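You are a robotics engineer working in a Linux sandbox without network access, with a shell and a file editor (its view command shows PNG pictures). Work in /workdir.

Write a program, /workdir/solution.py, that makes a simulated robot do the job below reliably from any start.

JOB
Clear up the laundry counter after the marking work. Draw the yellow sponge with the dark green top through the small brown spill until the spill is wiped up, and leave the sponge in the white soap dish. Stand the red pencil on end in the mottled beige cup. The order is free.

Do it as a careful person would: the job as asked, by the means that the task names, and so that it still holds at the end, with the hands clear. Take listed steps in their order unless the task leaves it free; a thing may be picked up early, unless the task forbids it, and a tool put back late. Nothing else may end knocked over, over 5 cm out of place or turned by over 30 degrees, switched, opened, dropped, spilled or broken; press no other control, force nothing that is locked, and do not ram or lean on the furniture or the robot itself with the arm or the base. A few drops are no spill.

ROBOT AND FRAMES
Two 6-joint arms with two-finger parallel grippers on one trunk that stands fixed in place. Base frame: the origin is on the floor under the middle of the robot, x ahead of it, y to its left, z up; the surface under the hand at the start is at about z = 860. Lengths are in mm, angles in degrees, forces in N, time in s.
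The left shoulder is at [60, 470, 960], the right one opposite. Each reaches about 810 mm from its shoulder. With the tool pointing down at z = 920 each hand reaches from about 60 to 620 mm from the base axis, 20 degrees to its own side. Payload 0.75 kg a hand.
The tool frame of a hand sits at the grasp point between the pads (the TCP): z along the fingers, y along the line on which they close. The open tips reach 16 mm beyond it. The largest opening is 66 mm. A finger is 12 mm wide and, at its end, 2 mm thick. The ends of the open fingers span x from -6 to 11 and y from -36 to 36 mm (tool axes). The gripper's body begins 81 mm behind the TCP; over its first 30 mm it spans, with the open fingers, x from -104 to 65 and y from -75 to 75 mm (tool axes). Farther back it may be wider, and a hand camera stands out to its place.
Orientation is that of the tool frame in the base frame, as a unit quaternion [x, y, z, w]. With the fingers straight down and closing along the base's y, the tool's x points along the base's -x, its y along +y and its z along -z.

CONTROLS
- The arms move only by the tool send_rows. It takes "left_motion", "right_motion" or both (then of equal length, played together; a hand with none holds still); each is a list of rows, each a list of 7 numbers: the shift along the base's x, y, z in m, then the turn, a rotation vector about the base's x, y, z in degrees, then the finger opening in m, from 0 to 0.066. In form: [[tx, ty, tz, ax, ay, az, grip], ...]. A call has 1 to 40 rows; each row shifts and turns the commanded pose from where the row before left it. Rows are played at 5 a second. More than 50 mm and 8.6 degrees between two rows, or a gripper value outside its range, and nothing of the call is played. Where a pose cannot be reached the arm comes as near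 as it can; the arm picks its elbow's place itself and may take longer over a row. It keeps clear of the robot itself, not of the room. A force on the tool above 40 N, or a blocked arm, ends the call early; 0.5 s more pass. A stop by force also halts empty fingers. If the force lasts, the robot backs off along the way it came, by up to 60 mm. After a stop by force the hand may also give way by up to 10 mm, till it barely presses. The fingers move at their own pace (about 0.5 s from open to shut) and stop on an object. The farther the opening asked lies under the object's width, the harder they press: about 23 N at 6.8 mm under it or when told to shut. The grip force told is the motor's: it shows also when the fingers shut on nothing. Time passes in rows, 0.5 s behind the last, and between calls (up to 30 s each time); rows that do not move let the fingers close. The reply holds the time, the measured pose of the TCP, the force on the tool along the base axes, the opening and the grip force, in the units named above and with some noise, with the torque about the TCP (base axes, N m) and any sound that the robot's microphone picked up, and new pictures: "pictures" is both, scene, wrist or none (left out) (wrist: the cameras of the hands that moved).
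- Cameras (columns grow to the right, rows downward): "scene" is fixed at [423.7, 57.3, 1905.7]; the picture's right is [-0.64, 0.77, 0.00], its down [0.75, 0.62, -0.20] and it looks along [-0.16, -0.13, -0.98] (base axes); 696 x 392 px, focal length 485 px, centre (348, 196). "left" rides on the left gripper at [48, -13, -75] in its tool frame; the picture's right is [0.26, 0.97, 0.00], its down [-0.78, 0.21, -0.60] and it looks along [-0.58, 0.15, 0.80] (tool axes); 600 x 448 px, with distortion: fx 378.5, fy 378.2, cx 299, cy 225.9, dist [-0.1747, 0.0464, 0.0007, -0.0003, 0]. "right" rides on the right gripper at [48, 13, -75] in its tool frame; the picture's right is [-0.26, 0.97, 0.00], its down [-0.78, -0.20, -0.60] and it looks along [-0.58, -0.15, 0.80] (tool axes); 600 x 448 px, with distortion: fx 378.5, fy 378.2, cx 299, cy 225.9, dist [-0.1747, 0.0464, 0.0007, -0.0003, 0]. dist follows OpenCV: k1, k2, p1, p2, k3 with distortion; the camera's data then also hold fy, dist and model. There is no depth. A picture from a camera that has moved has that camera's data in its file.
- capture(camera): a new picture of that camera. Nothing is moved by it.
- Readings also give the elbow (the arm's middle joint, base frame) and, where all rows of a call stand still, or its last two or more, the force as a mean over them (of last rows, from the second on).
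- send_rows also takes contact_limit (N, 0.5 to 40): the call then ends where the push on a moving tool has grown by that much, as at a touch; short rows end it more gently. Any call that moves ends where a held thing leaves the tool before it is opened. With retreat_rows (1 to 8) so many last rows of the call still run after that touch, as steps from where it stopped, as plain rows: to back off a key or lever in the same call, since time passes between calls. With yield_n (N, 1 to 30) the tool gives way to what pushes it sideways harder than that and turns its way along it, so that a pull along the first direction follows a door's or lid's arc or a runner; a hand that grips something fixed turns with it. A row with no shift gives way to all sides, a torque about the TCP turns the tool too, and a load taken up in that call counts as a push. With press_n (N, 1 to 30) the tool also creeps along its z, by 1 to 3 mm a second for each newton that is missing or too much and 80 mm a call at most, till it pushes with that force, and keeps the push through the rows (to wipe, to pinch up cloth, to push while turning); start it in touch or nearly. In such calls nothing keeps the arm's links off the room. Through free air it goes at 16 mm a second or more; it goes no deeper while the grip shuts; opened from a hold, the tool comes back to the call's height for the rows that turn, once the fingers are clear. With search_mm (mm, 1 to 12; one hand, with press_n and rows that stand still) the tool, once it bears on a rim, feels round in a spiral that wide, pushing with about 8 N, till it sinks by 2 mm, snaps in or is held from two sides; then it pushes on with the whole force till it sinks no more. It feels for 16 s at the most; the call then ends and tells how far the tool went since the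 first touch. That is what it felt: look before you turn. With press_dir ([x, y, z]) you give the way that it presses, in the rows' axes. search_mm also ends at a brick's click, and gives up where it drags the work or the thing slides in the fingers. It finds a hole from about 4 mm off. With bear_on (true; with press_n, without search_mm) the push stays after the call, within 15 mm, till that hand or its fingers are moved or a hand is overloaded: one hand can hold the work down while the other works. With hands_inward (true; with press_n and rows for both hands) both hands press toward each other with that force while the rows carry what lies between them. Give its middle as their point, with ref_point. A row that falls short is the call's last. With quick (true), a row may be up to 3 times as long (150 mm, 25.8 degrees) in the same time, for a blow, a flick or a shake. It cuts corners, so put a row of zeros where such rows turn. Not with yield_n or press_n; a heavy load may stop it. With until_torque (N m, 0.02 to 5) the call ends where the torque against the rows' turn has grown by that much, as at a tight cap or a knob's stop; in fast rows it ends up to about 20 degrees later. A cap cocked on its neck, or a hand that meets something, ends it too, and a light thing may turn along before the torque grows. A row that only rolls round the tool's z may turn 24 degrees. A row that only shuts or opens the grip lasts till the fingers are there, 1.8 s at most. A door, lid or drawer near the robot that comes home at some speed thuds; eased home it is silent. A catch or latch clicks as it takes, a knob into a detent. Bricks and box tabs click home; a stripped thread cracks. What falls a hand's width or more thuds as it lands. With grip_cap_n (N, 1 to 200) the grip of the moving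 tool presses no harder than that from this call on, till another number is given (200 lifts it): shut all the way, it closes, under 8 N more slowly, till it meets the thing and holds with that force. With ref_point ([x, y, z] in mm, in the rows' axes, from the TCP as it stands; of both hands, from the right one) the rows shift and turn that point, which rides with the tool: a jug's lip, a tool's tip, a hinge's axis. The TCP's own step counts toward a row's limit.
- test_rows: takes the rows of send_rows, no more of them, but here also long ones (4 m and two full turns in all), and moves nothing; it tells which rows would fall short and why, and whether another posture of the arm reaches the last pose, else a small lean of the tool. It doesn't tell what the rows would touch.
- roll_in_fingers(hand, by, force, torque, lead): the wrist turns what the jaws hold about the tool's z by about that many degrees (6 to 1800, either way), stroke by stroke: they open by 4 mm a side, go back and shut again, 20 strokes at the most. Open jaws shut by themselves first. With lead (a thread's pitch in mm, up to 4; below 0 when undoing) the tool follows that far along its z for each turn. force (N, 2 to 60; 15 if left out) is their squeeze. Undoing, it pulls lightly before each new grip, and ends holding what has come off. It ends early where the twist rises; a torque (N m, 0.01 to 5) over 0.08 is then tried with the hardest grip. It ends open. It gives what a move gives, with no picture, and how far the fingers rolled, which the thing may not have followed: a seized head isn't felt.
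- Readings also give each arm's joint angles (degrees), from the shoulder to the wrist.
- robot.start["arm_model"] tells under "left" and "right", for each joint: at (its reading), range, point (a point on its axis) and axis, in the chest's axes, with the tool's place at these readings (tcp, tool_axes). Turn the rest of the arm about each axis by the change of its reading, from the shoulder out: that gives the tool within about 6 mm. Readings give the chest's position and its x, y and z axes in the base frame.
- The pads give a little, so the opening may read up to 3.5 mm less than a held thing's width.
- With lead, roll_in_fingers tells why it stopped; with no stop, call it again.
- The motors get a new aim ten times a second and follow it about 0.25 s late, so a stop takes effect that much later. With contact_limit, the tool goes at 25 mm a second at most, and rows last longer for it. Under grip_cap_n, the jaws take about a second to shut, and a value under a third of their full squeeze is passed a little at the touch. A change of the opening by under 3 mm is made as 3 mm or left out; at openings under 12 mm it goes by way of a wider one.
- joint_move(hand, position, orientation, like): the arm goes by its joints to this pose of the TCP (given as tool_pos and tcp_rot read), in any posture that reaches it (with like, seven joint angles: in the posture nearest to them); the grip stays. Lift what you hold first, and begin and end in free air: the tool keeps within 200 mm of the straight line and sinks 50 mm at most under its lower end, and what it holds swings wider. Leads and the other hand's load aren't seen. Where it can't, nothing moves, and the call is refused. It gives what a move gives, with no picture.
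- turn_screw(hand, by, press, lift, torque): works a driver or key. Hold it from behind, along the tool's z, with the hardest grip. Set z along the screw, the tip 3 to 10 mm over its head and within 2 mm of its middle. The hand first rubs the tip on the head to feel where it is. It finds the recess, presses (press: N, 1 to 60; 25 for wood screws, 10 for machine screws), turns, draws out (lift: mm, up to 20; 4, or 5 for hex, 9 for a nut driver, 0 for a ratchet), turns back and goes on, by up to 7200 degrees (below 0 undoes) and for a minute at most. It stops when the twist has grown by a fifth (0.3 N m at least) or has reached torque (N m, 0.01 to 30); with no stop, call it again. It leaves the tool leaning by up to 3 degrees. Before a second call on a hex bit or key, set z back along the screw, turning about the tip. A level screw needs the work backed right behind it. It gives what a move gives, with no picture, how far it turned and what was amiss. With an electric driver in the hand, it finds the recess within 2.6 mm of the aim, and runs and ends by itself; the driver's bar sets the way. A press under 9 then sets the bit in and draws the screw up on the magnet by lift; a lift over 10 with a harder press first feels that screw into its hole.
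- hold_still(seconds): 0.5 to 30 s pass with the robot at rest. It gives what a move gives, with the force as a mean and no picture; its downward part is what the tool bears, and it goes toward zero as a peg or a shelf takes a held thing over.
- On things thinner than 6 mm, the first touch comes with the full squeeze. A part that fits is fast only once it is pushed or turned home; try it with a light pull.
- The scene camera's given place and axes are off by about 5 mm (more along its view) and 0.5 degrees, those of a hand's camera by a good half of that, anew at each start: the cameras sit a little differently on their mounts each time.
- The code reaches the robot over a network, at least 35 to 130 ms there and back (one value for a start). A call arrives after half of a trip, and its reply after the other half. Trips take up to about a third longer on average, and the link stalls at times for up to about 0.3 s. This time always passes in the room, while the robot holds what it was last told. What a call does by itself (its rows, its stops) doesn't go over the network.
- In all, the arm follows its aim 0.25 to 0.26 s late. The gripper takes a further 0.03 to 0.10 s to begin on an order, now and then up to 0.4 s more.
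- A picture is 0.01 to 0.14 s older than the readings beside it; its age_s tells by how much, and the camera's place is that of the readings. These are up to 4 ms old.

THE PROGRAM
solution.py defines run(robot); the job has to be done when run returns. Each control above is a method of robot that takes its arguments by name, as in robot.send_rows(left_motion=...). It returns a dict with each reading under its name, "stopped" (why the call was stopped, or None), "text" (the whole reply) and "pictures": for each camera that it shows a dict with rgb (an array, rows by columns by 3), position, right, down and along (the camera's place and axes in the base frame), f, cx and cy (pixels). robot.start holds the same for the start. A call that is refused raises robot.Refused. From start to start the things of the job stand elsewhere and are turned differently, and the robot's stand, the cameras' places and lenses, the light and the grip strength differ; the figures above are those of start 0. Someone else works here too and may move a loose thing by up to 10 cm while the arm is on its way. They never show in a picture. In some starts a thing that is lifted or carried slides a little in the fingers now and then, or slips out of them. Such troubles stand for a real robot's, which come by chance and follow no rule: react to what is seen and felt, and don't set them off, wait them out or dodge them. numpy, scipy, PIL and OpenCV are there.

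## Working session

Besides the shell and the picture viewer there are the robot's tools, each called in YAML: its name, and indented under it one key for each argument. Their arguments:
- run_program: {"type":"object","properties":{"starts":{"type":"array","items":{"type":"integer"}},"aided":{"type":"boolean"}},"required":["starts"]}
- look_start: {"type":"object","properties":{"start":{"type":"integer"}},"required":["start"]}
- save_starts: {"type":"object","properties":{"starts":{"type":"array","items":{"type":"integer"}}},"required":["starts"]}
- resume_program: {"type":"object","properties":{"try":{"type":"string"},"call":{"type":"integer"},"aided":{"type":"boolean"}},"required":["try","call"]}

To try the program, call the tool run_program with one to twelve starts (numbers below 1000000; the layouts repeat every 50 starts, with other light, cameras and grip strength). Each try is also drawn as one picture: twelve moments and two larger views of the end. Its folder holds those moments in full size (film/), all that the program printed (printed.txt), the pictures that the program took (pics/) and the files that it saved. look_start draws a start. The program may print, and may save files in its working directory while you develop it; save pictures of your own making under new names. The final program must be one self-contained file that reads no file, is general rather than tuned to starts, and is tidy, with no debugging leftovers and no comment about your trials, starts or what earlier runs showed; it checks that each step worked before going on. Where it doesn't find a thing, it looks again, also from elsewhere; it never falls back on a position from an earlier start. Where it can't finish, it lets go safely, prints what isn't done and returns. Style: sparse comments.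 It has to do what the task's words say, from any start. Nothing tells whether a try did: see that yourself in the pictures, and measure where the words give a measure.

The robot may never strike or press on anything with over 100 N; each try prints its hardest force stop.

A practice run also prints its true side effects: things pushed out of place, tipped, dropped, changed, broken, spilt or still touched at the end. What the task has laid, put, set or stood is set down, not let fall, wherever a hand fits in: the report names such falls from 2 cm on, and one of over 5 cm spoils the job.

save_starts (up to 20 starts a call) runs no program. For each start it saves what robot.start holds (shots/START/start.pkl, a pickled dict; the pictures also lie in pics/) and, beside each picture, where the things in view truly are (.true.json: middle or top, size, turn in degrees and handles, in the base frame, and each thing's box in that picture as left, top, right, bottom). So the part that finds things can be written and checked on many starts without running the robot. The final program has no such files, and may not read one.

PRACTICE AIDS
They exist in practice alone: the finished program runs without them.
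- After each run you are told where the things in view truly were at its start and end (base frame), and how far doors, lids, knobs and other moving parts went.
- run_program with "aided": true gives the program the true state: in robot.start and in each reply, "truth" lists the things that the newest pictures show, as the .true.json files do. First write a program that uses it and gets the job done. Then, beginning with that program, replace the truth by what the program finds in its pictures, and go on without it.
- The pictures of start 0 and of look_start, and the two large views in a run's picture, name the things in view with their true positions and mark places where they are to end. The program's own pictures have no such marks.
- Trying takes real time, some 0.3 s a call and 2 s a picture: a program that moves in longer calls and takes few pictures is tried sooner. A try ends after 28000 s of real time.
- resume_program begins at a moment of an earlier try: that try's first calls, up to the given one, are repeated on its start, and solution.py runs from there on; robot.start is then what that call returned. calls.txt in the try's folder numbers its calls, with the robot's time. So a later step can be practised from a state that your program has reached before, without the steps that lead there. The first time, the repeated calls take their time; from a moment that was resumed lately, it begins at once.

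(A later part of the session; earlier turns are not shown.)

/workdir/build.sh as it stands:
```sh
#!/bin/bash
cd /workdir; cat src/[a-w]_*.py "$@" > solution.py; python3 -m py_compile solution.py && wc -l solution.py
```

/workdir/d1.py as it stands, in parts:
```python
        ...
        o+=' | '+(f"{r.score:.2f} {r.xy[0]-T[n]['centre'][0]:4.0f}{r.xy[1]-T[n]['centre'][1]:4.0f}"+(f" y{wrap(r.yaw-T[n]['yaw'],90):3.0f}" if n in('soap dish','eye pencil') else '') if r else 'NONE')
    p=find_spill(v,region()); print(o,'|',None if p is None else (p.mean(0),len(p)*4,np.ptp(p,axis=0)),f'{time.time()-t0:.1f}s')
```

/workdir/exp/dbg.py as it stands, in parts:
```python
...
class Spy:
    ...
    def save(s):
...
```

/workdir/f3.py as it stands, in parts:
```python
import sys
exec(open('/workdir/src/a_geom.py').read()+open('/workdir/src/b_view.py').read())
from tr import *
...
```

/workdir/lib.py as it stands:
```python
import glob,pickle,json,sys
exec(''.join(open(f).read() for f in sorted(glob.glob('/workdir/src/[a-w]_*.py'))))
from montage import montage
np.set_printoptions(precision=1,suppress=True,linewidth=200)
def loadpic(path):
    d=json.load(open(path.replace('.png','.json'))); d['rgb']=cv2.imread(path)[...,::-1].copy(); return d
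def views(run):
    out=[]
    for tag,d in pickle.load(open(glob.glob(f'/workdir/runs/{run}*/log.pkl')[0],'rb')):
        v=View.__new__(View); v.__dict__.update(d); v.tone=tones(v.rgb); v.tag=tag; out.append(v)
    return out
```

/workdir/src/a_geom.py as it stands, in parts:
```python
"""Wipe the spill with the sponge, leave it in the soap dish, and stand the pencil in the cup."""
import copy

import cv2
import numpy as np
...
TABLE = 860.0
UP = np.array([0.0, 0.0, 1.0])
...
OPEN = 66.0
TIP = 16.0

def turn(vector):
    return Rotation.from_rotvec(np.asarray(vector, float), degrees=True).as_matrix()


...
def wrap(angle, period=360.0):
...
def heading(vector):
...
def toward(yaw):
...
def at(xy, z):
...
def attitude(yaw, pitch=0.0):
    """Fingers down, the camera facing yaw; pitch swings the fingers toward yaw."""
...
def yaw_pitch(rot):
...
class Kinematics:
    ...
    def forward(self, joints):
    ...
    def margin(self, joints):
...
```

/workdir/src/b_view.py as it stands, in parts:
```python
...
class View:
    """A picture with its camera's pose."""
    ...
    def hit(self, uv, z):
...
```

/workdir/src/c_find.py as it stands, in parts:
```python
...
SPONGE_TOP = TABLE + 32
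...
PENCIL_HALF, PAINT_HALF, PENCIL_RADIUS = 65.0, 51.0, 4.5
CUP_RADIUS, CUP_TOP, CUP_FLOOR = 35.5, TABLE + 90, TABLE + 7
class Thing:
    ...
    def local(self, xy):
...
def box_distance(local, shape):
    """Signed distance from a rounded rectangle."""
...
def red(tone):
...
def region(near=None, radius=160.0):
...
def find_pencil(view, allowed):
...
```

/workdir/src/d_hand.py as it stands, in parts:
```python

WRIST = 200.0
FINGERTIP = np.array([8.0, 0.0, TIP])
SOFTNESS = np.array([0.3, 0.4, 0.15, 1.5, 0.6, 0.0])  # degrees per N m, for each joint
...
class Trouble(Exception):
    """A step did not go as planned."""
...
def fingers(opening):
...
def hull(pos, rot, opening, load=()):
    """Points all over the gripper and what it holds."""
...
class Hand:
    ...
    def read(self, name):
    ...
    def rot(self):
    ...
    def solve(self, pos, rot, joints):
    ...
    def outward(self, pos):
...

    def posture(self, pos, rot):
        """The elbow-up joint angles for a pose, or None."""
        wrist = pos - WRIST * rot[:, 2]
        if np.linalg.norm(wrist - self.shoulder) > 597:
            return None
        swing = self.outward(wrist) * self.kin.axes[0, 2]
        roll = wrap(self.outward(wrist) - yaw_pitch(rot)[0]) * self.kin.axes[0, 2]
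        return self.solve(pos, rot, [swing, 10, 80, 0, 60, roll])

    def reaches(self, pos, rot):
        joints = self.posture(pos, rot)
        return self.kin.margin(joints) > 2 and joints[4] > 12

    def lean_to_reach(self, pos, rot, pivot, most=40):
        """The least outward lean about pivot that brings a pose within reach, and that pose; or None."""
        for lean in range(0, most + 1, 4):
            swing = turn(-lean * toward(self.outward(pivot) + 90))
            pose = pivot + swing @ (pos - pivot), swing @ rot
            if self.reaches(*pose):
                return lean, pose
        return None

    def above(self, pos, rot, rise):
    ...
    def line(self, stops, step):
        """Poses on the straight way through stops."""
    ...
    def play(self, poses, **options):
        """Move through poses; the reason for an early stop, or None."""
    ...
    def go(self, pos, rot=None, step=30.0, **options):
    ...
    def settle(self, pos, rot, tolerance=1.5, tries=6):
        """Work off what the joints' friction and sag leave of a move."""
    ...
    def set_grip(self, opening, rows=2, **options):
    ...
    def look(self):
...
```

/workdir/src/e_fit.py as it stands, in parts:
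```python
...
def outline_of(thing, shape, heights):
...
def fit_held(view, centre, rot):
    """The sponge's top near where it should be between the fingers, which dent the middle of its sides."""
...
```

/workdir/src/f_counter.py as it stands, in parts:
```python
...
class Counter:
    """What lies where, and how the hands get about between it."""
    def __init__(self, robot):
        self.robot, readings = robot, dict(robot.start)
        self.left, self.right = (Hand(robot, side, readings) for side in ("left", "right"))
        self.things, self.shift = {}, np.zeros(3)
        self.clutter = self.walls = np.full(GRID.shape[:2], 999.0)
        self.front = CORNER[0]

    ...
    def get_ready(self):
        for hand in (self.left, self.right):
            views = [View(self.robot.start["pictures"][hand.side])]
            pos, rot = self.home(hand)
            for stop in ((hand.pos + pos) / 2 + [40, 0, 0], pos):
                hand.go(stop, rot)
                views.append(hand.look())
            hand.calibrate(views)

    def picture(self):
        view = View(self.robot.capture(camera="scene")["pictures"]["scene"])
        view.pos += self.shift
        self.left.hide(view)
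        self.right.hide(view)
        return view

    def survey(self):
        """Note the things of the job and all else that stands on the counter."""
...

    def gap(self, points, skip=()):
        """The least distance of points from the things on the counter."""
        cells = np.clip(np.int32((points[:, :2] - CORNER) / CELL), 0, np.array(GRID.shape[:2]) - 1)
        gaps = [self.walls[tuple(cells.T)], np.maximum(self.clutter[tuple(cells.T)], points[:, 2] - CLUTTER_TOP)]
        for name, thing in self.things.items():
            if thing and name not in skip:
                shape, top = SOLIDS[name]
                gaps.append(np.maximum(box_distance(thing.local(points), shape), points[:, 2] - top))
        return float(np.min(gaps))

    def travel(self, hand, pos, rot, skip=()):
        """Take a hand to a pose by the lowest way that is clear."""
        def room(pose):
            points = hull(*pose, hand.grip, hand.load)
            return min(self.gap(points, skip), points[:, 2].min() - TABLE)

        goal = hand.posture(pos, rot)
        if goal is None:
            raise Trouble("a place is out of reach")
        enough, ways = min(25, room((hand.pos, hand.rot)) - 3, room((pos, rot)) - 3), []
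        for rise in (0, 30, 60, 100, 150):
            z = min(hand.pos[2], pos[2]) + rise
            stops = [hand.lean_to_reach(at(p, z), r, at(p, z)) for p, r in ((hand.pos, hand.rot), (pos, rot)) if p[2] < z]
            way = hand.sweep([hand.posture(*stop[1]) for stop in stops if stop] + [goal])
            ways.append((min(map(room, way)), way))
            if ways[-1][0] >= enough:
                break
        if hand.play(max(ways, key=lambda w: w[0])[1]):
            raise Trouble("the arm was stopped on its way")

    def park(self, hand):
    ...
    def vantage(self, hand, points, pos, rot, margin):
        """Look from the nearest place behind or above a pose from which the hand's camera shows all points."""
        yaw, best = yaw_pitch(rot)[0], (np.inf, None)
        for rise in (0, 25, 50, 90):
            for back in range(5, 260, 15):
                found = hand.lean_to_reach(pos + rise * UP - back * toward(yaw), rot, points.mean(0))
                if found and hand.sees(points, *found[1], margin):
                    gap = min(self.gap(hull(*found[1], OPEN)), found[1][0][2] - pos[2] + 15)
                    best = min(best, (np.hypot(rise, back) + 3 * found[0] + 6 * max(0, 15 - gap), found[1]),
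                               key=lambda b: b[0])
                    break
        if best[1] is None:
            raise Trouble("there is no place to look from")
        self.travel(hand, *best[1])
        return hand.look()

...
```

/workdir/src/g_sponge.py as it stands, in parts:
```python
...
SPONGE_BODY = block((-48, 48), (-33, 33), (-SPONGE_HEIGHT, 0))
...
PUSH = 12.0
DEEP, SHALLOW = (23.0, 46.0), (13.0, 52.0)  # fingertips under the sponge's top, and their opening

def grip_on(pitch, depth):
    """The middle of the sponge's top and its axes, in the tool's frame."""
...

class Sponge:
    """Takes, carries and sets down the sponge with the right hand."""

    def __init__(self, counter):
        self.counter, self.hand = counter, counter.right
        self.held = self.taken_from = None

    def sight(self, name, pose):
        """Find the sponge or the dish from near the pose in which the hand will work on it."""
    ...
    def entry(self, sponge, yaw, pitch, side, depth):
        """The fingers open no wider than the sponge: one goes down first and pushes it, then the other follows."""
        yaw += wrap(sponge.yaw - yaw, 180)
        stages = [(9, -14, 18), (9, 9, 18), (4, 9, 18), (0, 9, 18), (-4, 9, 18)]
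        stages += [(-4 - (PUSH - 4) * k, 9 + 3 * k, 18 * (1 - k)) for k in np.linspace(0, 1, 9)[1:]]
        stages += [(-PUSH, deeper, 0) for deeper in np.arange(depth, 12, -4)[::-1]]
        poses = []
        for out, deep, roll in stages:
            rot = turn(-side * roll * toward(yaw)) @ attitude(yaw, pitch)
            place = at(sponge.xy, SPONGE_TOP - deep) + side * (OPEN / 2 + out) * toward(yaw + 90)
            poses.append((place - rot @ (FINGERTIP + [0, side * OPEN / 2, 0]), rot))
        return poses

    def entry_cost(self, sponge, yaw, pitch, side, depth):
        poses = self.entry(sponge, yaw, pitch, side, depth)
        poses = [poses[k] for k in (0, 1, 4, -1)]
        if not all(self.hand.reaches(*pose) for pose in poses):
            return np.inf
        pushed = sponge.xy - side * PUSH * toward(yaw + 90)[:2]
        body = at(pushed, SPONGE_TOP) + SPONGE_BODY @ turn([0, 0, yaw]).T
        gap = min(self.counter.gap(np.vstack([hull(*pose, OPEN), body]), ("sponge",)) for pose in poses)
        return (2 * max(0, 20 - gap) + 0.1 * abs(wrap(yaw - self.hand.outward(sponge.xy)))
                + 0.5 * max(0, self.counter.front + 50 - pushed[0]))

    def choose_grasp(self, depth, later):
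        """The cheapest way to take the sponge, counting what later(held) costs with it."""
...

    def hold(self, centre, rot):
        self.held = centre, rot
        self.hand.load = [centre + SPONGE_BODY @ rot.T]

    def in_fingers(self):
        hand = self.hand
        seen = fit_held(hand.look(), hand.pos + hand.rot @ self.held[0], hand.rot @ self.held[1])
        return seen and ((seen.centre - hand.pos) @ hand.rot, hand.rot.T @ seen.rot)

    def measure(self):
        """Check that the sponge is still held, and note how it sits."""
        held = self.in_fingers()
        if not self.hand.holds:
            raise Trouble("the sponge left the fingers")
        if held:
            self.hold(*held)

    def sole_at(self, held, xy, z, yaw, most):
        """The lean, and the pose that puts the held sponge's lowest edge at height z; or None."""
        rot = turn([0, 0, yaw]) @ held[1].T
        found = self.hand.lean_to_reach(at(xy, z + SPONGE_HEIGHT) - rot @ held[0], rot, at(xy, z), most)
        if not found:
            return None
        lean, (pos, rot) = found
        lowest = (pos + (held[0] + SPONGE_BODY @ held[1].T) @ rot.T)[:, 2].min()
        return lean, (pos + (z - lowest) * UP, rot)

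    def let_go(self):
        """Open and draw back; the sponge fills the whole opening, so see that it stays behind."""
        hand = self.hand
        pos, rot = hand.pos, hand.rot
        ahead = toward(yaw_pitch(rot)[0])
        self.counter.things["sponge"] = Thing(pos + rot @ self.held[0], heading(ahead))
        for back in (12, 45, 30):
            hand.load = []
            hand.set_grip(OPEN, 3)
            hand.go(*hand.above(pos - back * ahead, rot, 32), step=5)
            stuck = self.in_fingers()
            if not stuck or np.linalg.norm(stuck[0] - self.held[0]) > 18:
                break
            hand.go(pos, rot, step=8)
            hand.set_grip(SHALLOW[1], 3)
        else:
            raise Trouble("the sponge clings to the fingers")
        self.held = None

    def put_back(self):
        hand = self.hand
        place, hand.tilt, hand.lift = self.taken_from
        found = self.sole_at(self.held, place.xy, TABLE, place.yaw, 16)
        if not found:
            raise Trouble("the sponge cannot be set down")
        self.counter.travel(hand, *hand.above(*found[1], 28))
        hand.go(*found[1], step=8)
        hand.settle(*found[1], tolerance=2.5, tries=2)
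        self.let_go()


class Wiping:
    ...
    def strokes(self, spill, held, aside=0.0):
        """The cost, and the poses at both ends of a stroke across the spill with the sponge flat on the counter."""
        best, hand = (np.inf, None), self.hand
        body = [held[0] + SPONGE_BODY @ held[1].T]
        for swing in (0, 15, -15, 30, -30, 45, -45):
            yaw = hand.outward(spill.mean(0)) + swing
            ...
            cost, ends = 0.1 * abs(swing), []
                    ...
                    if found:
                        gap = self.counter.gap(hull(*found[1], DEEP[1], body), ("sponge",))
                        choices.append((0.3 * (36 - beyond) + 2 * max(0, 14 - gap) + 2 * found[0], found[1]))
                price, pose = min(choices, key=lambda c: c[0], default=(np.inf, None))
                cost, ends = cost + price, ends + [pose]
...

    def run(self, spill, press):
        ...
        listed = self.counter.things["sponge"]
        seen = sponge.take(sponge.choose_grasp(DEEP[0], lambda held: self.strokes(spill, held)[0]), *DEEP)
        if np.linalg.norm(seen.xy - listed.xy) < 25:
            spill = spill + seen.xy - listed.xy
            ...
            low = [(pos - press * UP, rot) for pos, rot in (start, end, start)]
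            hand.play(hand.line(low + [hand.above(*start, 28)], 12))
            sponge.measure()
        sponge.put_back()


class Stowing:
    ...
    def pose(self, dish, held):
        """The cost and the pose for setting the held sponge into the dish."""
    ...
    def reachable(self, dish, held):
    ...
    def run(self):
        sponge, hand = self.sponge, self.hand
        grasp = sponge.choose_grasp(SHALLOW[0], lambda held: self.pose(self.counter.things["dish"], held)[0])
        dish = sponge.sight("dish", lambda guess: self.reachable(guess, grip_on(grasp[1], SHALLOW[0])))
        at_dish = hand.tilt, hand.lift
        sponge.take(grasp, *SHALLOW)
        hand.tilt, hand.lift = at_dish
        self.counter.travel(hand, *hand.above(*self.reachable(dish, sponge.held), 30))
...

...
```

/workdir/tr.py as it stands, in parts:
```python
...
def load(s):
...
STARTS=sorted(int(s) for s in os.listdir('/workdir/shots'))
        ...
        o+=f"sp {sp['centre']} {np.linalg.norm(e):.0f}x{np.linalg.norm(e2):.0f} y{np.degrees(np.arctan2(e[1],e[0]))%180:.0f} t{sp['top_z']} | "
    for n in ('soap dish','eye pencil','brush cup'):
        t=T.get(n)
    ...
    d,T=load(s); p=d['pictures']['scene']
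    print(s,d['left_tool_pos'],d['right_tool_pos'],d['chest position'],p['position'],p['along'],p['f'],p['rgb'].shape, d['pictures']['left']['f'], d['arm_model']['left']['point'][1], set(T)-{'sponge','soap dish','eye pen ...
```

```bash
cd /workdir && python3 - <<'E'
import re
p='src/d_hand.py'; s=open(p).read()
a=s.index('    def posture(self'); b=s.index('    def lean_to_reach')
s=s[:a]+'''    def posture(self, pos, rot):
        """The joint angles for a pose with the elbow up and the wrist bent forward, or None."""
        wrist = pos - WRIST * rot[:, 2]
        span = wrist - self.shoulder
        if np.linalg.norm(span) > ARM - 7:
            return None
        slope = np.degrees(np.arctan2(np.hypot(*span[:2]), span[2]))
        bend = np.degrees(np.arccos(np.linalg.norm(span) / ARM))
        rest = attitude(self.outward(wrist), 180 - slope - bend).T @ rot
        sign = self.kin.axes[0, 2]
        return self.solve(pos, rot, [sign * self.outward(wrist), slope - bend - 11, 2 * bend + 11,
                                     sign * heading(rest[:, 2]), np.degrees(np.arccos(np.clip(rest[2, 2], -1, 1))),
                                     sign * heading(rest[2] * [-1, 1, 0])])

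    def reaches(self, pos, rot):
        joints = self.posture(pos, rot)
        return self.kin.margin(joints) > 2 and joints[4] > 12

'''+s[b:]
s=s.replace("WRIST = 200.0\n","ARM, WRIST = 604.0, 200.0  # from the shoulder to the wrist, and from there to the grasp point\n")
open(p,'w').write(s)
E
cat > t1.py <<'E'
from lib import *
from tr import load
import time
class R: pass
d,T=load(3); r=R(); r.start=d; C=Counter(r)
rng=np.random.default_rng(0)
for h in (C.left,C.right):
    bad=0; t0=time.time(); n=0
    for i in range(300):
        j=np.array([rng.uniform(0,80),rng.uniform(-20,60),rng.uniform(30,150),rng.uniform(-170,170),rng.uniform(13,125),rng.uniform(-170,170)])
        p,q,_=h.kin.forward(j)
        if np.hypot(*(p-200*q[:,2]-h.shoulder)[:2])<120 or abs(wrap(h.outward(p-200*q[:,2])*h.kin.axes[0,2]-j[0]))>90: continue
        k=h.posture(p,q); n+=1
        if k is None or np.abs(k-j).max()>0.5: bad+=1; print(j,k)
    print(h.side,n,bad,(time.time()-t0)/n)
E
python3 t1.py
```

```text
[  78.7   56.9   30.4 -143.5   89.   -95.9] None
left 297 1 0.0004959387409968007
[  6.6  27.   30.5  78.8  54.3 -80.6] None
[  36.5   32.6   30.  -155.7   71.5 -102.3] None
right 298 2 0.0004848393817876009
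```

```bash
cd /workdir && python3 - <<'E'
p='src/g_sponge.py'; s=open(p).read()
s=s.replace("DEEP, SHALLOW = (23.0, 46.0), (13.0, 52.0)  # fingertips under the sponge's top, and their opening",
"FIRM, LIGHT = (16.0, 44.0), (13.0, 52.0)  # how far the fingertips go under the sponge's top, and their opening\nPITCHES = (40, 32, 24, 12)")
a=s.index('    def entry_cost'); b=s.index('    def hold(self')
s=s[:a]+'''    def entry_cost(self, sponge, poses):
        poses = [poses[k] for k in (0, 1, 4, -1)]
        if not all(self.hand.reaches(*pose) for pose in poses):
            return np.inf
        pos, rot = poses[-1]
        yaw, pushed = yaw_pitch(rot)[0], pos + rot @ FINGERTIP
        body = at(pushed, SPONGE_TOP) + SPONGE_BODY @ turn([0, 0, yaw]).T
        gap = min(self.counter.gap(np.vstack([hull(*pose, OPEN), body]), ("sponge",)) for pose in poses)
        return (2 * max(0, 20 - gap) + 0.5 * max(0, self.counter.front + 50 - pushed[0])
                + 0.1 * abs(wrap(yaw - self.hand.outward(sponge.xy))) + 0.03 * abs(wrap(yaw - yaw_pitch(self.hand.rot)[0])))

    def best_entry(self, sponge, depth, costs):
        options = [(costs[pitch], self.entry(sponge, yaw, pitch, side, depth))
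                   for pitch in PITCHES for yaw in (sponge.yaw, sponge.yaw + 180) for side in (1, -1)]
        cost, poses = min(((cost + self.entry_cost(sponge, poses), poses) for cost, poses in options), key=first)
        if not np.isfinite(cost):
            raise Trouble("the sponge is out of reach")
        return poses

    def take(self, depth, squeeze, costs):
        """Pick the sponge up; costs tells for each pitch of the fingers how badly it suits the work to come."""
        hand = self.hand
        sponge = self.sight("sponge", lambda guess: self.best_entry(guess, depth, costs)[-1])
        poses = self.best_entry(sponge, depth, costs)
        self.counter.travel(hand, *poses[0], ("sponge",))
        hand.settle(*poses[0], tolerance=2)
        hand.go(*poses[1], step=10)
        hand.settle(*poses[1], tolerance=2)
        hand.play(poses[2:])
        hand.settle(*poses[-1], tries=2)
        hand.set_grip(squeeze, 3)
        top, (yaw, pitch) = at(poses[-1][0] + poses[-1][1] @ FINGERTIP, SPONGE_TOP), yaw_pitch(hand.rot)
        self.hold((top - hand.pos) @ hand.rot * [1, 0, 1], attitude(0, pitch).T)
        self.taken_from = Thing(top, yaw), hand.tilt, hand.lift
        self.counter.things["sponge"] = None
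        hand.go(*hand.above(hand.pos, hand.rot, 28))
        self.measure()
        return sponge

'''+s[b:]
s=s.replace("        yaw += wrap(sponge.yaw - yaw, 180)\n","")
a=s.index('    def in_fingers'); b=s.index('    def sole_at')
s=s[:a]+'''    def measure(self):
        """Check that the sponge is still held, and note how it sits."""
        hand = self.hand
        seen = fit_held(hand.look(), hand.pos + hand.rot @ self.held[0], hand.rot @ self.held[1])
        if not hand.holds:
            raise Trouble("the sponge left the fingers")
        if seen:
            self.hold((seen.centre - hand.pos) @ hand.rot, hand.rot.T @ seen.rot)

'''+s[b:]
a=s.index('    def let_go'); b=s.index('    def put_back')
s=s[:a]+'''    def let_go(self):
        """Open and rise; the sponge fills the whole opening, so see that it stays behind."""
        hand, (centre, spin) = self.hand, self.held
        pos, rot = hand.pos, hand.rot
        self.counter.things["sponge"] = Thing(pos + rot @ centre, yaw_pitch(rot)[0])
        self.held, hand.load = None, []
        for _ in range(4):
            hand.set_grip(OPEN, 3)
            hand.play(hand.line([hand.above(pos, rot, rise) for rise in (20, 45)], 5))
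            view = hand.look()
            seen = fit_held(view, pos + rot @ centre, rot @ spin) or fit_held(view, hand.pos + hand.rot @ centre, hand.rot @ spin)
            if not seen or (hand.pos + hand.rot @ FINGERTIP - seen.centre) @ seen.rot[:, 2] > 9:
                return
            hand.go(pos, rot, step=8)
            hand.set_grip(LIGHT[1], 3)
        raise Trouble("the sponge clings to the fingers")

'''+s[b:]
s=s.replace("DEEP[1], body","FIRM[1], body")
s=s.replace('''        seen = sponge.take(sponge.choose_grasp(DEEP[0], lambda held: self.strokes(spill, held)[0]), *DEEP)
''','''        seen = sponge.take(*FIRM, pitch_costs(FIRM[0], lambda held: self.strokes(spill, held)))
''')
s=s.replace('''            hand.play(hand.line(low + [hand.above(*start, 28)], 12))
''','''            if hand.play(hand.line(low + [hand.above(*start, 28)], 12)):
                hand.go(*hand.above(hand.pos, hand.rot, 30))
                press -= 4
''')
s=s.replace('''        grasp = sponge.choose_grasp(SHALLOW[0], lambda held: self.pose(self.counter.things["dish"], held)[0])
        dish = sponge.sight("dish", lambda guess: self.reachable(guess, grip_on(grasp[1], SHALLOW[0])))
        at_dish = hand.tilt, hand.lift
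        sponge.take(grasp, *SHALLOW)
''','''        costs = pitch_costs(LIGHT[0], lambda held: self.pose(self.counter.things["dish"], held))
        dish = sponge.sight("dish", lambda guess: self.reachable(guess, grip_on(min(costs, key=costs.get), LIGHT[0])))
        at_dish = hand.tilt, hand.lift
        sponge.take(*LIGHT, pitch_costs(LIGHT[0], lambda held: self.pose(dish, held)))
''')
s=s.replace('''class Sponge:''','''def pitch_costs(depth, plan):
    return {pitch: min(plan(grip_on(pitch, depth))[0], 300) + 0.1 * abs(pitch - 30) for pitch in PITCHES}


class Sponge:''')
s=s.replace("key=lambda b: b[0]","key=first").replace("key=lambda c: c[0]","key=first")
open(p,'w').write(s)
p='src/f_counter.py'; s=open(p).read()
s=s.replace("key=lambda b: b[0]","key=first").replace("key=lambda w: w[0]","key=first")
open(p,'w').write(s)
p='src/a_geom.py'; s=open(p).read()
s=s.replace('''def turn(vector):''','''def first(option):
    return option[0]


def turn(vector):''')
open(p,'w').write(s)
E
cat > src/h_pencil.py <<'E'


PINCH, GRIP_AT = 30.0, 43.0  # the opening round the pencil, and how far from its middle it is held
HANG = PENCIL_HALF + GRIP_AT
HOVER = 25.0


class Pencil:
    """The left hand takes the pencil near one end and swings it upright; the right one watches it go in."""

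    def __init__(self, counter):
        self.counter, self.hand, self.watcher = counter, counter.left, counter.right
        self.held = None

    def grasps(self, pencil):
        """Costs and poses with the fingertips on the counter and the pencil's long end under the camera."""
        hand, options = self.hand, []
        for yaw in (pencil.yaw, pencil.yaw + 180):
            spot = at(pencil.xy, TABLE + PENCIL_RADIUS) + GRIP_AT * toward(yaw)
            for pitch in (0, -15):
                for roll in (0, 12, -12):
                    rot = turn(roll * toward(yaw)) @ attitude(yaw, pitch)
                    found = hand.lean_to_reach(spot + 10 * UP - rot @ PAD, rot, spot, 20)
                    if found:
                        rot = found[1][1]
                        pos = spot - rot @ PAD
                        pos[2] += TABLE - (pos + fingers(2 * PENCIL_RADIUS) @ rot.T)[:, 2].min()
                        gap = self.counter.gap(hull(pos, rot, PINCH), ("pencil",))
                        cost = (2 * max(0, 20 - gap) + 60 * abs(rot[2, 1]) + 0.3 * abs(yaw_pitch(rot)[1] + 5)
                                + 0.04 * abs(wrap(yaw - hand.outward(spot))))
                        options.append((cost, (pos, rot)))
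        if not options:
            raise Trouble("the pencil is out of reach")
        return min(options, key=first)[1]

    def sight(self):
        hand, guess = self.hand, self.counter.things["pencil"]
        pos, rot = self.grasps(guess)
        points = outline_of(guess, (PENCIL_HALF, 15.0, 0.0), (TABLE,))
        view = self.counter.vantage(hand, points, at(guess.xy, TABLE + 110), attitude(yaw_pitch(rot)[0], 0), 30)
        pencil = find_pencil(view, region(guess.xy, 60))
        if not pencil:
            raise Trouble("the pencil is not where it was")
        self.counter.shift_all(pencil.xy - guess.xy)
        self.counter.things["pencil"] = pencil
        pos, rot = self.grasps(pencil)
        self.counter.travel(hand, *hand.above(pos, rot, 38), ("pencil",))
        pencil = fit_pencil(hand.look(), pencil, yaw_pitch(rot)[0])
        if not pencil:
            raise Trouble("the pencil is not where it was")
        self.counter.things["pencil"] = pencil
        return pencil

    def take(self):
        hand = self.hand
        pencil = self.sight()
        pos, rot = self.grasps(pencil)
        hand.grip = PINCH
        hand.settle(*hand.above(pos, rot, 20))
        if not hand.go(pos - 16 * UP, rot, step=2, contact_limit=6):
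            raise Trouble("the fingers did not reach the counter")
        hand.set_grip(0, 3)
        if not (hand.holds and hand.width < 12):
            raise Trouble("the fingers missed the pencil")
        hand.lift += TABLE - (hand.pos + fingers(hand.width) @ hand.rot.T)[:, 2].min()
        self.hold(PAD, -toward(yaw_pitch(hand.rot)[0]) @ hand.rot, HANG)
        self.counter.things["pencil"] = None
        hand.go(*hand.above(hand.pos, hand.rot, 25), step=10)

    def hold(self, spot, way, length):
        self.held = spot + length * way, way
        self.hand.load = [self.held[0] - np.linspace(0, 2 * PENCIL_HALF, 14)[:, None] * way]

    def upright(self, end, yaw, slant):
        """The pose that puts the pencil's long end at end, hanging by slant off the plumb line."""
        rot = attitude(yaw, 90 - slant - np.degrees(np.arctan2(self.held[1][2], self.held[1][0])))
        return end - rot @ self.held[0], rot

    def approach(self, cup):
        """The heading and slant with which the pencil goes into the cup."""
        hand, options = self.hand, []
        for swing in range(-80, 81, 10):
            for slant in (0, 6, 12, 18):
                yaw = hand.outward(cup.xy) + swing
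                poses = [self.upright(at(cup.xy, z), yaw, slant) for z in (CUP_TOP + HOVER + 15, CUP_TOP, CUP_FLOOR)]
                postures = [hand.posture(*pose) for pose in poses]
                if min(map(hand.kin.margin, postures)) > 8:
                    points = hull(*poses[-1], PINCH)
                    gap = min(self.counter.gap(points, ("cup",)), points[:, 2].min() - TABLE)
                    bend = min(joints[4] for joints in postures)
                    cost = (0.5 * slant + 2 * max(0, 35 - gap) + max(0, 35 - bend) + 0.1 * abs(swing)
                            + 0.1 * max(abs(joints[3]) for joints in postures)
                            + 0.3 * max(0, 90 - wrap(self.watcher.outward(cup.xy) - yaw)))
                    options.append((cost, yaw, slant))
        if not options:
            raise Trouble("the cup is out of reach")
        return min(options)[1:]

    def posts(self, cup):
        """Two poses from which the watching hand sees the cup and the pencil over it."""
        watcher, busy = self.watcher, hull(self.hand.pos, self.hand.rot, PINCH)
        busy, aim, options = np.vstack([busy, busy - 100 * UP]), at(cup.xy, CUP_TOP + 25), []
        for swing in range(-40, 41, 10):
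            yaw = watcher.outward(cup.xy) + swing
            for distance in range(300, 520, 20):
                rot = attitude(yaw, 26)
                pos = aim - distance * rot @ watcher.eye_rot[:, 2] - rot @ watcher.eye_pos
                if watcher.reaches(pos, rot):
                    points = hull(pos, rot, OPEN)
                    apart = np.linalg.norm(points[::3, None] - busy[::3], axis=2).min()
                    if apart > 70 and self.counter.gap(points) > 30:
                        hidden = max(0, 55 - abs(wrap(yaw - yaw_pitch(self.hand.rot)[0])))
                        options.append((distance + 10 * hidden + 0.3 * abs(swing), swing, (pos, rot)))
                        break
        pairs = [(a[0] + b[0], [a[2], b[2]]) for a in options for b in options if b[1] - a[1] >= 30]
        if not pairs:
            raise Trouble("there is no place to look from")
        return min(pairs, key=first)[1]
E
python3 - <<'E'
p='/workdir/src/h_pencil.py'; s=open(p).read()
s=s.replace("HOVER = 25.0\n","HOVER = 25.0\nPAD = np.array([3.0, 0.0, TIP - PENCIL_RADIUS])\n")
open(p,'w').write(s)
p='/workdir/src/e_fit.py'; s=open(p).read()
s+='''

def fit_pencil(view, guess, yaw):
    """The pencil from close by, where only the end that points toward yaw need be seen."""
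    uv = np.argwhere(red(view.tone) * view.free > 0.5)[:, ::-1]
    points = view.hit(uv, TABLE + PENCIL_RADIUS)[:, :2] if len(uv) else np.zeros((0, 2))
    points = points[box_distance(guess.local(points), (PAINT_HALF + 25, 22.0, 0.0)) < 0]
    if len(points) < 600:
        return None
    axis = np.linalg.eigh(np.cov(points.T))[1][:, 1]
    axis *= np.sign(axis @ toward(yaw)[:2])
    end = np.percentile((points - points.mean(0)) @ axis, 99.5) - 2
    return Thing(points.mean(0) + axis * (end - PAINT_HALF), heading(axis))
'''
open(p,'w').write(s)
p='/workdir/src/f_counter.py'; s=open(p).read()
s=s.replace('''    def gap(self''','''    def shift_all(self, shift):
        """Take up the scene camera's error, which is much the same all over the counter."""
        if np.linalg.norm(shift) < 25:
            for thing in filter(None, self.things.values()):
                thing.xy = thing.xy + shift

    def gap(self''')
s=s.replace("        self.things, self.shift = {}, np.zeros(3)\n","        self.things = {}\n").replace("        view.pos += self.shift\n","")
open(p,'w').write(s)
E
cat > t2.py <<'E'
from lib import *
from tr import load,STARTS
import time
class R: pass
for s in STARTS:
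    d,T=load(s); r=R(); r.start=d; C=Counter(r); C.picture=lambda: View(d['pictures']['scene']); C.survey(); t0=time.time()
    c=T['brush cup']; p=T['eye pencil']; C.things['cup']=Thing(c['centre']); C.things['pencil']=Thing(p['centre'],p['yaw']+90)
    P=Pencil(C); h=P.hand
    try:
        pos,rot=P.grasps(C.things['pencil']); o=f"{s} grasp j{h.posture(pos,rot).round()} pitch {yaw_pitch(rot)[1]:.0f} roll {57*rot[2,1]:.0f} gap {C.gap(hull(pos,rot,PINCH),('pencil',)):.0f}"
        P.hold(PAD,-toward(yaw_pitch(rot)[0])@rot,HANG); cup=C.things['cup']; yaw,sl=P.approach(cup); ps=P.upright(at(cup.xy,CUP_TOP+HOVER),yaw,sl)
        o+=f" | sw {wrap(yaw-h.outward(cup.xy)):.0f} sl {sl} j{h.posture(*ps).round()}"
        h.readings['left_tool_pos']=ps[0]; h.readings['left_tcp_rot']=Rotation.from_matrix(ps[1]).as_quat()
        o+=' | '+' '.join(f"{wrap(yaw_pitch(q)[0]-yaw):.0f}@{np.linalg.norm(p[:2]-cup.xy):.0f}" for p,q in P.posts(cup))
    except Trouble as t: o+=str(t)
    print(o.replace('. ',' ').replace('  ',' '),f'{time.time()-t0:.1f}')
E
python3 t2.py
```

```text
0 grasp j[ 69 50 47 -17 91 -24.] pitch -15 roll 12 gap 24 | sw -40 sl 0 j[ 17  -8 122  85  63 -110.] | 128@188 158@188 0.1
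1 grasp j[ 25 23 96 16 55 109.] pitch -15 roll 0 gap 19 | sw -20 sl 0 j[ 21  7 104  97  30 -107.] | 95@241 125@224 0.1
2 grasp j[ 62 20 100 -11 53 -36.] pitch -0 roll 12 gap 31 | sw -50 sl 0 j[ -21  -5 132  92  87 -126.]there is no place to look from 0.1
3 grasp j[ 45  43  61  -9  84 -140.] pitch -0 roll -12 gap 18 | sw -50 sl 0 j[  8  4 120  96  81 -125.] | 142@188 172@188 0.1
4 grasp j[ 60 39 67 -0 75 -11.] pitch 0 roll 0 gap 60 | sw -50 sl 0 j[  6  -5 131  93  86 -126.] | 141@188 171@188 0.1
5 grasp j[42 32 79 0 69 19.] pitch 0 roll 0 gap 38 | sw 20 sl 0 j[ 40  14 107 -130  42 139.] | 62@241 92@329 0.1
6 grasp j[ 29 52 43  0 86 109.] pitch 0 roll 0 gap 0 | sw -50 sl 0 j[ -11  -2 128  94  85 -126.]there is no place to look from 0.1
7 grasp j[ 41 20 99 -0 61 -43.] pitch 0 roll 0 gap 59 | sw -20 sl 0 j[ 19  12 110 131  43 -140.] | 93@276 123@240 0.1
8 grasp j[ 52  40  66  -8  84 -129.] pitch -0 roll -12 gap 22 | sw -50 sl 0 j[ 12  5 119  96  81 -125.] | 135@188 165@188 0.1
9 grasp j[ 60 39 67 -0 74 -34.] pitch 0 roll 0 gap 74 | sw -50 sl 0 j[  9  -2 128  93  85 -126.] | 141@188 171@188 0.1
10 grasp j[ 54 49 48 -0 83 -19.] pitch 0 roll 0 gap 71 | sw -30 sl 0 j[ 17  -0 126 116  59 -133.] | 108@188 138@188 0.1
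11 grasp j[ 23 14 111 18 41 92.] pitch -15 roll -12 gap 23 | sw -20 sl 0 j[ 20  -0 114 100  31 -111.] | 99@223 129@223 0.1
12 grasp j[ 56 48 50 -0 82 -12.] pitch 0 roll 0 gap 54 | sw -50 sl 0 j[  6  -0 126  94  84 -126.] | 145@187 175@187 0.1
13 grasp j[55 47 51 0 82 26.] pitch 0 roll 0 gap 46 | sw 20 sl 0 j[ 41  9 114 -131  44 141.] | 54@276 84@241 0.1
14 grasp j[ 38 19 101  0 60 67.] pitch 0 roll 0 gap 26 | sw 10 sl 6 j[ 39  3 116 -145  28 149.] | 69@206 99@206 0.1
15 grasp j[42 46 53 0 81 7.] pitch 0 roll 0 gap 16 | sw -50 sl 0 j[  1  -7 134  91  88 -127.] | 148@188 178@188 0.1
16 grasp j[49 46 54 0 80 32.] pitch 0 roll 0 gap 26 | sw -50 sl 0 j[ -16  1 124  95  83 -126.]there is no place to look from 0.1
17 grasp j[ 63 34 77 -15 74 -67.] pitch -15 roll 0 gap 36 | sw 30 sl 18 j[ 40  9 91 -52 44 67.] | 56@259 86@312 0.1
18 grasp j[ 60 30 82 -0 68 -90.] pitch 0 roll 0 gap 74 | sw 20 sl 0 j[ 53  10 112 -131  43 140.] | 75@187 105@187 0.1
19 grasp j[ 44 58 32 -19 88 -33.] pitch -9 roll 17 gap 12 | sw -40 sl 0 j[ -2 -18 137  89  74 -118.] | 134@241 164@223 0.1
20 grasp j[ 55 11 114 -14 52 168.] pitch 0 roll -12 gap 26 | sw 80 sl 0 j[ 59 22 94 -82 107 117.] | 14@329 44@293 0.1
21 grasp j[ 55 31 80 -0 69 -38.] pitch 0 roll 0 gap 20 | sw -50 sl 0 j[ -9  -4 131  93  86 -126.] | 134@311 164@276 0.1
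22 grasp j[ 51  21  97  -0  62 -113.] pitch 0 roll 0 gap 38 | sw -50 sl 0 j[ -4  -3 129  93  86 -126.] | 138@258 168@240 0.1
23 grasp j[43 20 99 0 61 77.] pitch 0 roll 0 gap 11 | sw -50 sl 0 j[ -5  -3 129  93  85 -126.] | 136@277 166@259 0.1
24 grasp j[ 50 33 78 -0 70 -72.] pitch 0 roll 0 gap 26 | sw -50 sl 0 j[  1  3 122  95  82 -125.] | 136@241 166@223 0.1
25 grasp j[ 53 22 96 -12 55 149.] pitch 0 roll -12 gap 14 | sw -20 sl 0 j[ 11 -19 145 124  52 -138.] | 109@241 139@223 0.1
26 grasp j[ 49 17 104  0 59 128.] pitch 0 roll 0 gap 23 | sw 60 sl 0 j[ 52 18 100 -92 87 118.] | 16@328 46@293 0.1
27 grasp j[49 30 83 0 67 68.] pitch 0 roll 0 gap 54 | sw -50 sl 0 j[ -4  -5 132  92  87 -126.] | 140@241 170@224 0.1
28 grasp j[ 37 55 37 -0 88 -25.] pitch 0 roll 0 gap 18 | sw -50 sl 0 j[ -2  4 120  96  81 -125.] | 131@293 161@276 0.1
29 grasp j[ 46  41  64  -9  83 -137.] pitch -0 roll -12 gap 22 | sw -40 sl 0 j[  7  4 121 105  69 -127.] | 123@241 153@223 0.1
30 grasp j[55 46 54 -0 80 -7.] pitch 0 roll 0 gap 26 | sw -50 sl 0 j[  2  -5 131  92  87 -126.] | 147@188 177@188 0.1
31 grasp j[ 62 32 79 -0 69 -42.] pitch 0 roll 0 gap 16 | sw 30 sl 0 j[ 59  2 123 -116  58 132.] | 60@206 90@188 0.1
32 grasp j[ 53 37 70 -0 73 -69.] pitch 0 roll 0 gap 74 | sw -40 sl 0 j[ -0  3 121 105  69 -127.] | 116@347 146@311 0.1
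33 grasp j[ 55 36 71 -0 73 -48.] pitch 0 roll 0 gap 25 | sw -20 sl 6 j[ 32  14 101 119  34 -127.] | 84@188 114@188 0.1
34 grasp j[ 48 18 102 -0 60 -41.] pitch 0 roll 0 gap 55 | sw 50 sl 0 j[ 56  1 124 -95 83 125.] | 30@346 60@293 0.1
35 grasp j[ 52  42  61  -0  77 -124.] pitch 0 roll 0 gap 68 | sw 20 sl 0 j[ 45  16 103 -130  41 138.] | 56@224 86@188 0.1
36 grasp j[ 53 15 107  0 58 165.] pitch 0 roll 0 gap 18 | sw -50 sl 0 j[  3  2 123  95  82 -125.] | 139@206 169@206 0.1
37 grasp j[ 47 30 82 -0 68 -39.] pitch 0 roll 0 gap 58 | sw -40 sl 0 j[  4  8 114 106  67 -126.] | 115@312 145@277 0.1
38 grasp j[ 59 31 80 -0 69 -77.] pitch 0 roll 0 gap 103 | sw -30 sl 0 j[ 12  -3 129 115  60 -133.] | 116@206 146@188 0.1
39 grasp j[ 46 35 73 -0 72 -68.] pitch 0 roll 0 gap 83 | sw -40 sl 0 j[  1  5 120 105  69 -127.] | 115@346 145@311 0.1
```

```bash
cd /workdir && python3 - <<'E'
p='/workdir/src/h_pencil.py'; s=open(p).read()
s=s.replace('''            for distance in range(300, 520, 20):
                rot = attitude(yaw, 26)
''','''            for distance, pitch in itertools.product(range(300, 560, 20), (22, 30, 38)):
                rot = attitude(yaw, pitch)
''').replace("distance + 10 * hidden + 0.3 * abs(swing)","distance + 2 * pitch + 10 * hidden + 0.3 * abs(swing)")
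open(p,'w').write(s)
p='/workdir/src/a_geom.py'; s=open(p).read()
s=s.replace("import copy\n","import copy\nimport itertools\n")
open(p,'w').write(s)
E
python3 t2.py | grep -E "^(2|6|16|19|20|39) "
cat > exp/e12.py <<'E'


def run(robot):
    robot=Spy(robot)
    try:
        C=Counter(robot); C.get_ready(); v=C.survey(); P=Pencil(C); L,R=C.left,C.right
        P.take(); print('lift',L.lift,'width',L.width); L.look()
        cup=C.things['cup']; yaw,sl=P.approach(cup)
        pose=P.upright(at(cup.xy,CUP_TOP+HOVER),yaw,sl); C.travel(L,*pose); L.settle(*pose,tries=3); print('hover miss',L.pos-pose[0])
        posts=P.posts(cup)
        for p in posts: C.travel(R,*p); R.look()
        C.picture()
        low=P.upright(at(cup.xy,CUP_FLOOR+8),yaw,sl); print(L.go(*low,step=8)); L.settle(*low,tries=2); R.look()
        L.load=[]; L.set_grip(PINCH,3); R.look()
        L.go(L.pos-50*toward(yaw)+25*UP,step=12); R.look()
        C.travel(R,*posts[0]); R.look()
        C.park(R); C.park(L); C.picture()
    except Trouble as t: print(t)
    finally: robot.save()
E
./build.sh exp/dbg.py exp/e12.py
```

```text
2 grasp j[ 62 20 100 -11 53 -36.] pitch -0 roll 12 gap 31 | sw -50 sl 0 j[ -21  -5 132  92  87 -126.] | 123@280 153@280 0.1
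6 grasp j[ 29 52 43  0 86 109.] pitch 0 roll 0 gap 0 | sw -50 sl 0 j[ -11  -2 128  94  85 -126.] | 129@221 159@221 0.1
16 grasp j[49 46 54 0 80 32.] pitch 0 roll 0 gap 26 | sw -50 sl 0 j[ -16  1 124  95  83 -126.] | 121@299 151@280 0.1
19 grasp j[ 44 58 32 -19 88 -33.] pitch -9 roll 17 gap 12 | sw -40 sl 0 j[ -2 -18 137  89  74 -118.] | 134@194 164@194 0.1
20 grasp j[ 55 11 114 -14 52 168.] pitch 0 roll -12 gap 26 | sw 80 sl 0 j[ 59 22 94 -82 107 117.] | 24@321 54@260 0.2
39 grasp j[ 46 35 73 -0 72 -68.] pitch 0 roll 0 gap 83 | sw -40 sl 0 j[  1  5 120 105  69 -127.] | 115@202 145@202 0.1
1326 solution.py
```

run_program:
  starts: [3,5,16]
  aided: true

```text
start 3: the program ran to its end; ended at 33 s after 21 calls; force stops 0; side effects: bath sponge was laid on the spill, not wiped over it; picture: runs/018_start3/film.png
truly, at the start (base frame, mm): sponge middle [391.0, -100.0, 876.0]; soap dish middle [529.0, -221.0, 868.0], turned -105.0 degrees; eye pencil middle [490.0, 125.0, 864.0], turned -97.0 degrees; brush cup middle [394.0, 211.0, 905.0], turned 16.0 degrees; ultrasonic cleaner start button middle [521.0, 320.0, 909.0], slid to -0.0 (shut 0.0, open 4.0); ultrasonic cleaner lid middle [608.0, 360.0, 984.0], turned to -0.0 degrees (shut 0.0, open 105.0)
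truly, at the end (base frame, mm): sponge middle [391.0, -100.0, 876.0]; soap dish middle [529.0, -221.0, 868.0], turned -105.0 degrees; eye pencil middle [490.0, 125.0, 864.0], turned -97.0 degrees; brush cup middle [394.0, 211.0, 905.0], turned 16.0 degrees; ultrasonic cleaner start button middle [521.0, 320.0, 909.0], slid to -0.0 (shut 0.0, open 4.0); battery charger middle [650.0, 100.0, 875.0], turned -90.0 degrees; ultrasonic cleaner middle [592.0, 360.0, 920.0], turned -90.0 degrees; ultrasonic cleaner lid middle [608.0, 360.0, 984.0], turned to -0.0 degrees (shut 0.0, open 105.0); green wiping cloth middle [412.0, -422.0, 863.0], its own corners [[313.0, -318.0, 863.0], [307.0, -516.0, 863.0], [506.0, -522.0, 864.0], [512.0, -325.0, 865.0]], 100% lying open; battery charger cord middle [820.0, 135.0, 891.0]; towel warmer door middle [577.0, -661.0, 1059.0], turned to 0.0 degrees (shut 0.0, open 110.0); ultrasonic cleaner cord middle [811.0, 367.0, 890.0]
truly, parts that move: ultrasonic cleaner start button slides from 0 (shut) to 4 (open) mm: -0 at the start, -0 to -0 on the way, -0 at the end; ultrasonic cleaner lid turns from 0 (shut) to 105 (open) degrees: -0 at the start, -0 to -0 on the way, -0 at the end; towel warmer door turns from 0 (shut) to 110 (open) degrees: 0 at the start, 0 to 0 on the way, 0 at the end
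   !! 20 [] stopped in row 5 (left hand): the force on the tool changed by as much as was asked; the commanded pose now li
the fingers missed the pencil

start 5: the program ran to its end; ended at 72 s after 38 calls; force stops 0; side effects: bath sponge was laid on the spill, not wiped over it; picture: runs/018_start5/film.png
truly, at the start (base frame, mm): sponge middle [410.0, -4.0, 876.0]; soap dish middle [548.0, -257.0, 868.0], turned 157.0 degrees; eye pencil middle [381.0, 158.0, 864.0], turned -113.0 degrees; brush cup middle [565.0, 187.0, 905.0], turned 49.0 degrees; ultrasonic cleaner start button middle [571.0, 320.0, 909.0], slid to -0.0 (shut 0.0, open 4.0); green wiping cloth middle [462.0, -422.0, 863.0], its own corners [[363.0, -318.0, 863.0], [357.0, -516.0, 863.0], [556.0, -522.0, 864.0], [562.0, -325.0, 865.0]], 100% lying open
truly, at the end (base frame, mm): sponge middle [410.0, -4.0, 876.0]; soap dish middle [548.0, -257.0, 868.0], turned 157.0 degrees; eye pencil middle [635.0, 246.0, 864.0], turned -74.0 degrees; brush cup middle [565.0, 187.0, 905.0], turned 49.0 degrees; mixing cup middle [470.0, 600.0, 903.0], turned -90.0 degrees; green wiping cloth middle [462.0, -422.0, 863.0], its own corners [[363.0, -318.0, 863.0], [357.0, -516.0, 863.0], [556.0, -522.0, 864.0], [562.0, -325.0, 865.0]], 100% lying open; ultrasonic cleaner start button middle [571.0, 320.0, 909.0], slid to -0.0 (shut 0.0, open 4.0)
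truly, parts that move: ultrasonic cleaner start button slides from 0 (shut) to 4 (open) mm: -0 at the start, -0 to -0 on the way, -0 at the end; ultrasonic cleaner lid turns from 0 (shut) to 105 (open) degrees: -0 at the start, -0 to -0 on the way, -0 at the end; towel warmer door turns from 0 (shut) to 110 (open) degrees: 0 at the start, 0 to 0 on the way, 0 at the end; battery charger spring contact slides from 0 (shut) to 4 (open) mm: -0 at the start, -0 to -0 on the way, -0 at the end; cleaning cupboard left door turns from 0 (shut) to 100 (open) degrees: 0 at the start, 0 to 0 on the way, 0 at the end
   !! 15 [] stopped in row 15 (left hand): the force on the tool changed by as much as was asked; the commanded pose now l
lift 1.428982765678711 width 7.4
hover miss [-0.2 -0.9 -0.7]
None

start 16: the program ran to its end; ended at 28 s after 17 calls; force stops 0; side effects: bath sponge was laid on the spill, not wiped over it; picture: runs/018_start16/film.png
truly, at the start (base frame, mm): sponge middle [384.0, -56.0, 876.0]; soap dish middle [573.0, -92.0, 868.0], turned 155.0 degrees; eye pencil middle [379.0, 67.0, 864.0], turned -107.0 degrees; brush cup middle [446.0, 364.0, 905.0], turned -145.0 degrees; ultrasonic cleaner start button middle [571.0, 370.0, 909.0], slid to -0.0 (shut 0.0, open 4.0); ultrasonic cleaner lid middle [658.0, 410.0, 984.0], turned to -0.0 degrees (shut 0.0, open 105.0)
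truly, at the end (base frame, mm): sponge middle [384.0, -56.0, 876.0]; soap dish middle [573.0, -92.0, 868.0], turned 155.0 degrees; eye pencil middle [379.0, 67.0, 864.0], turned -107.0 degrees; brush cup middle [446.0, 364.0, 905.0], turned -145.0 degrees; battery charger middle [700.0, 150.0, 875.0], turned -90.0 degrees; ultrasonic cleaner start button middle [571.0, 370.0, 909.0], slid to -0.0 (shut 0.0, open 4.0); green wiping cloth middle [462.0, -372.0, 863.0], its own corners [[363.0, -268.0, 863.0], [357.0, -466.0, 863.0], [556.0, -472.0, 864.0], [562.0, -275.0, 865.0]], 100% lying open; ultrasonic cleaner middle [642.0, 410.0, 920.0], turned -90.0 degrees; towel warmer door middle [627.0, -611.0, 1059.0], turned to 0.0 degrees (shut 0.0, open 110.0); ultrasonic cleaner lid middle [658.0, 410.0, 984.0], turned to -0.0 degrees (shut 0.0, open 105.0)
truly, parts that move: ultrasonic cleaner start button slides from 0 (shut) to 4 (open) mm: -0 at the start, -0 to -0 on the way, -0 at the end; ultrasonic cleaner lid turns from 0 (shut) to 105 (open) degrees: -0 at the start, -0 to -0 on the way, -0 at the end; towel warmer door turns from 0 (shut) to 110 (open) degrees: 0 at the start, 0 to 0 on the way, 0 at the end; battery charger spring contact slides from 0 (shut) to 4 (open) mm: -0 at the start, -0 to -0 on the way, -0 at the end
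   !! 16 [] stopped in row 5 (left hand): the force on the tool changed by as much as was asked; the commanded pose now li
the fingers missed the pencil
```

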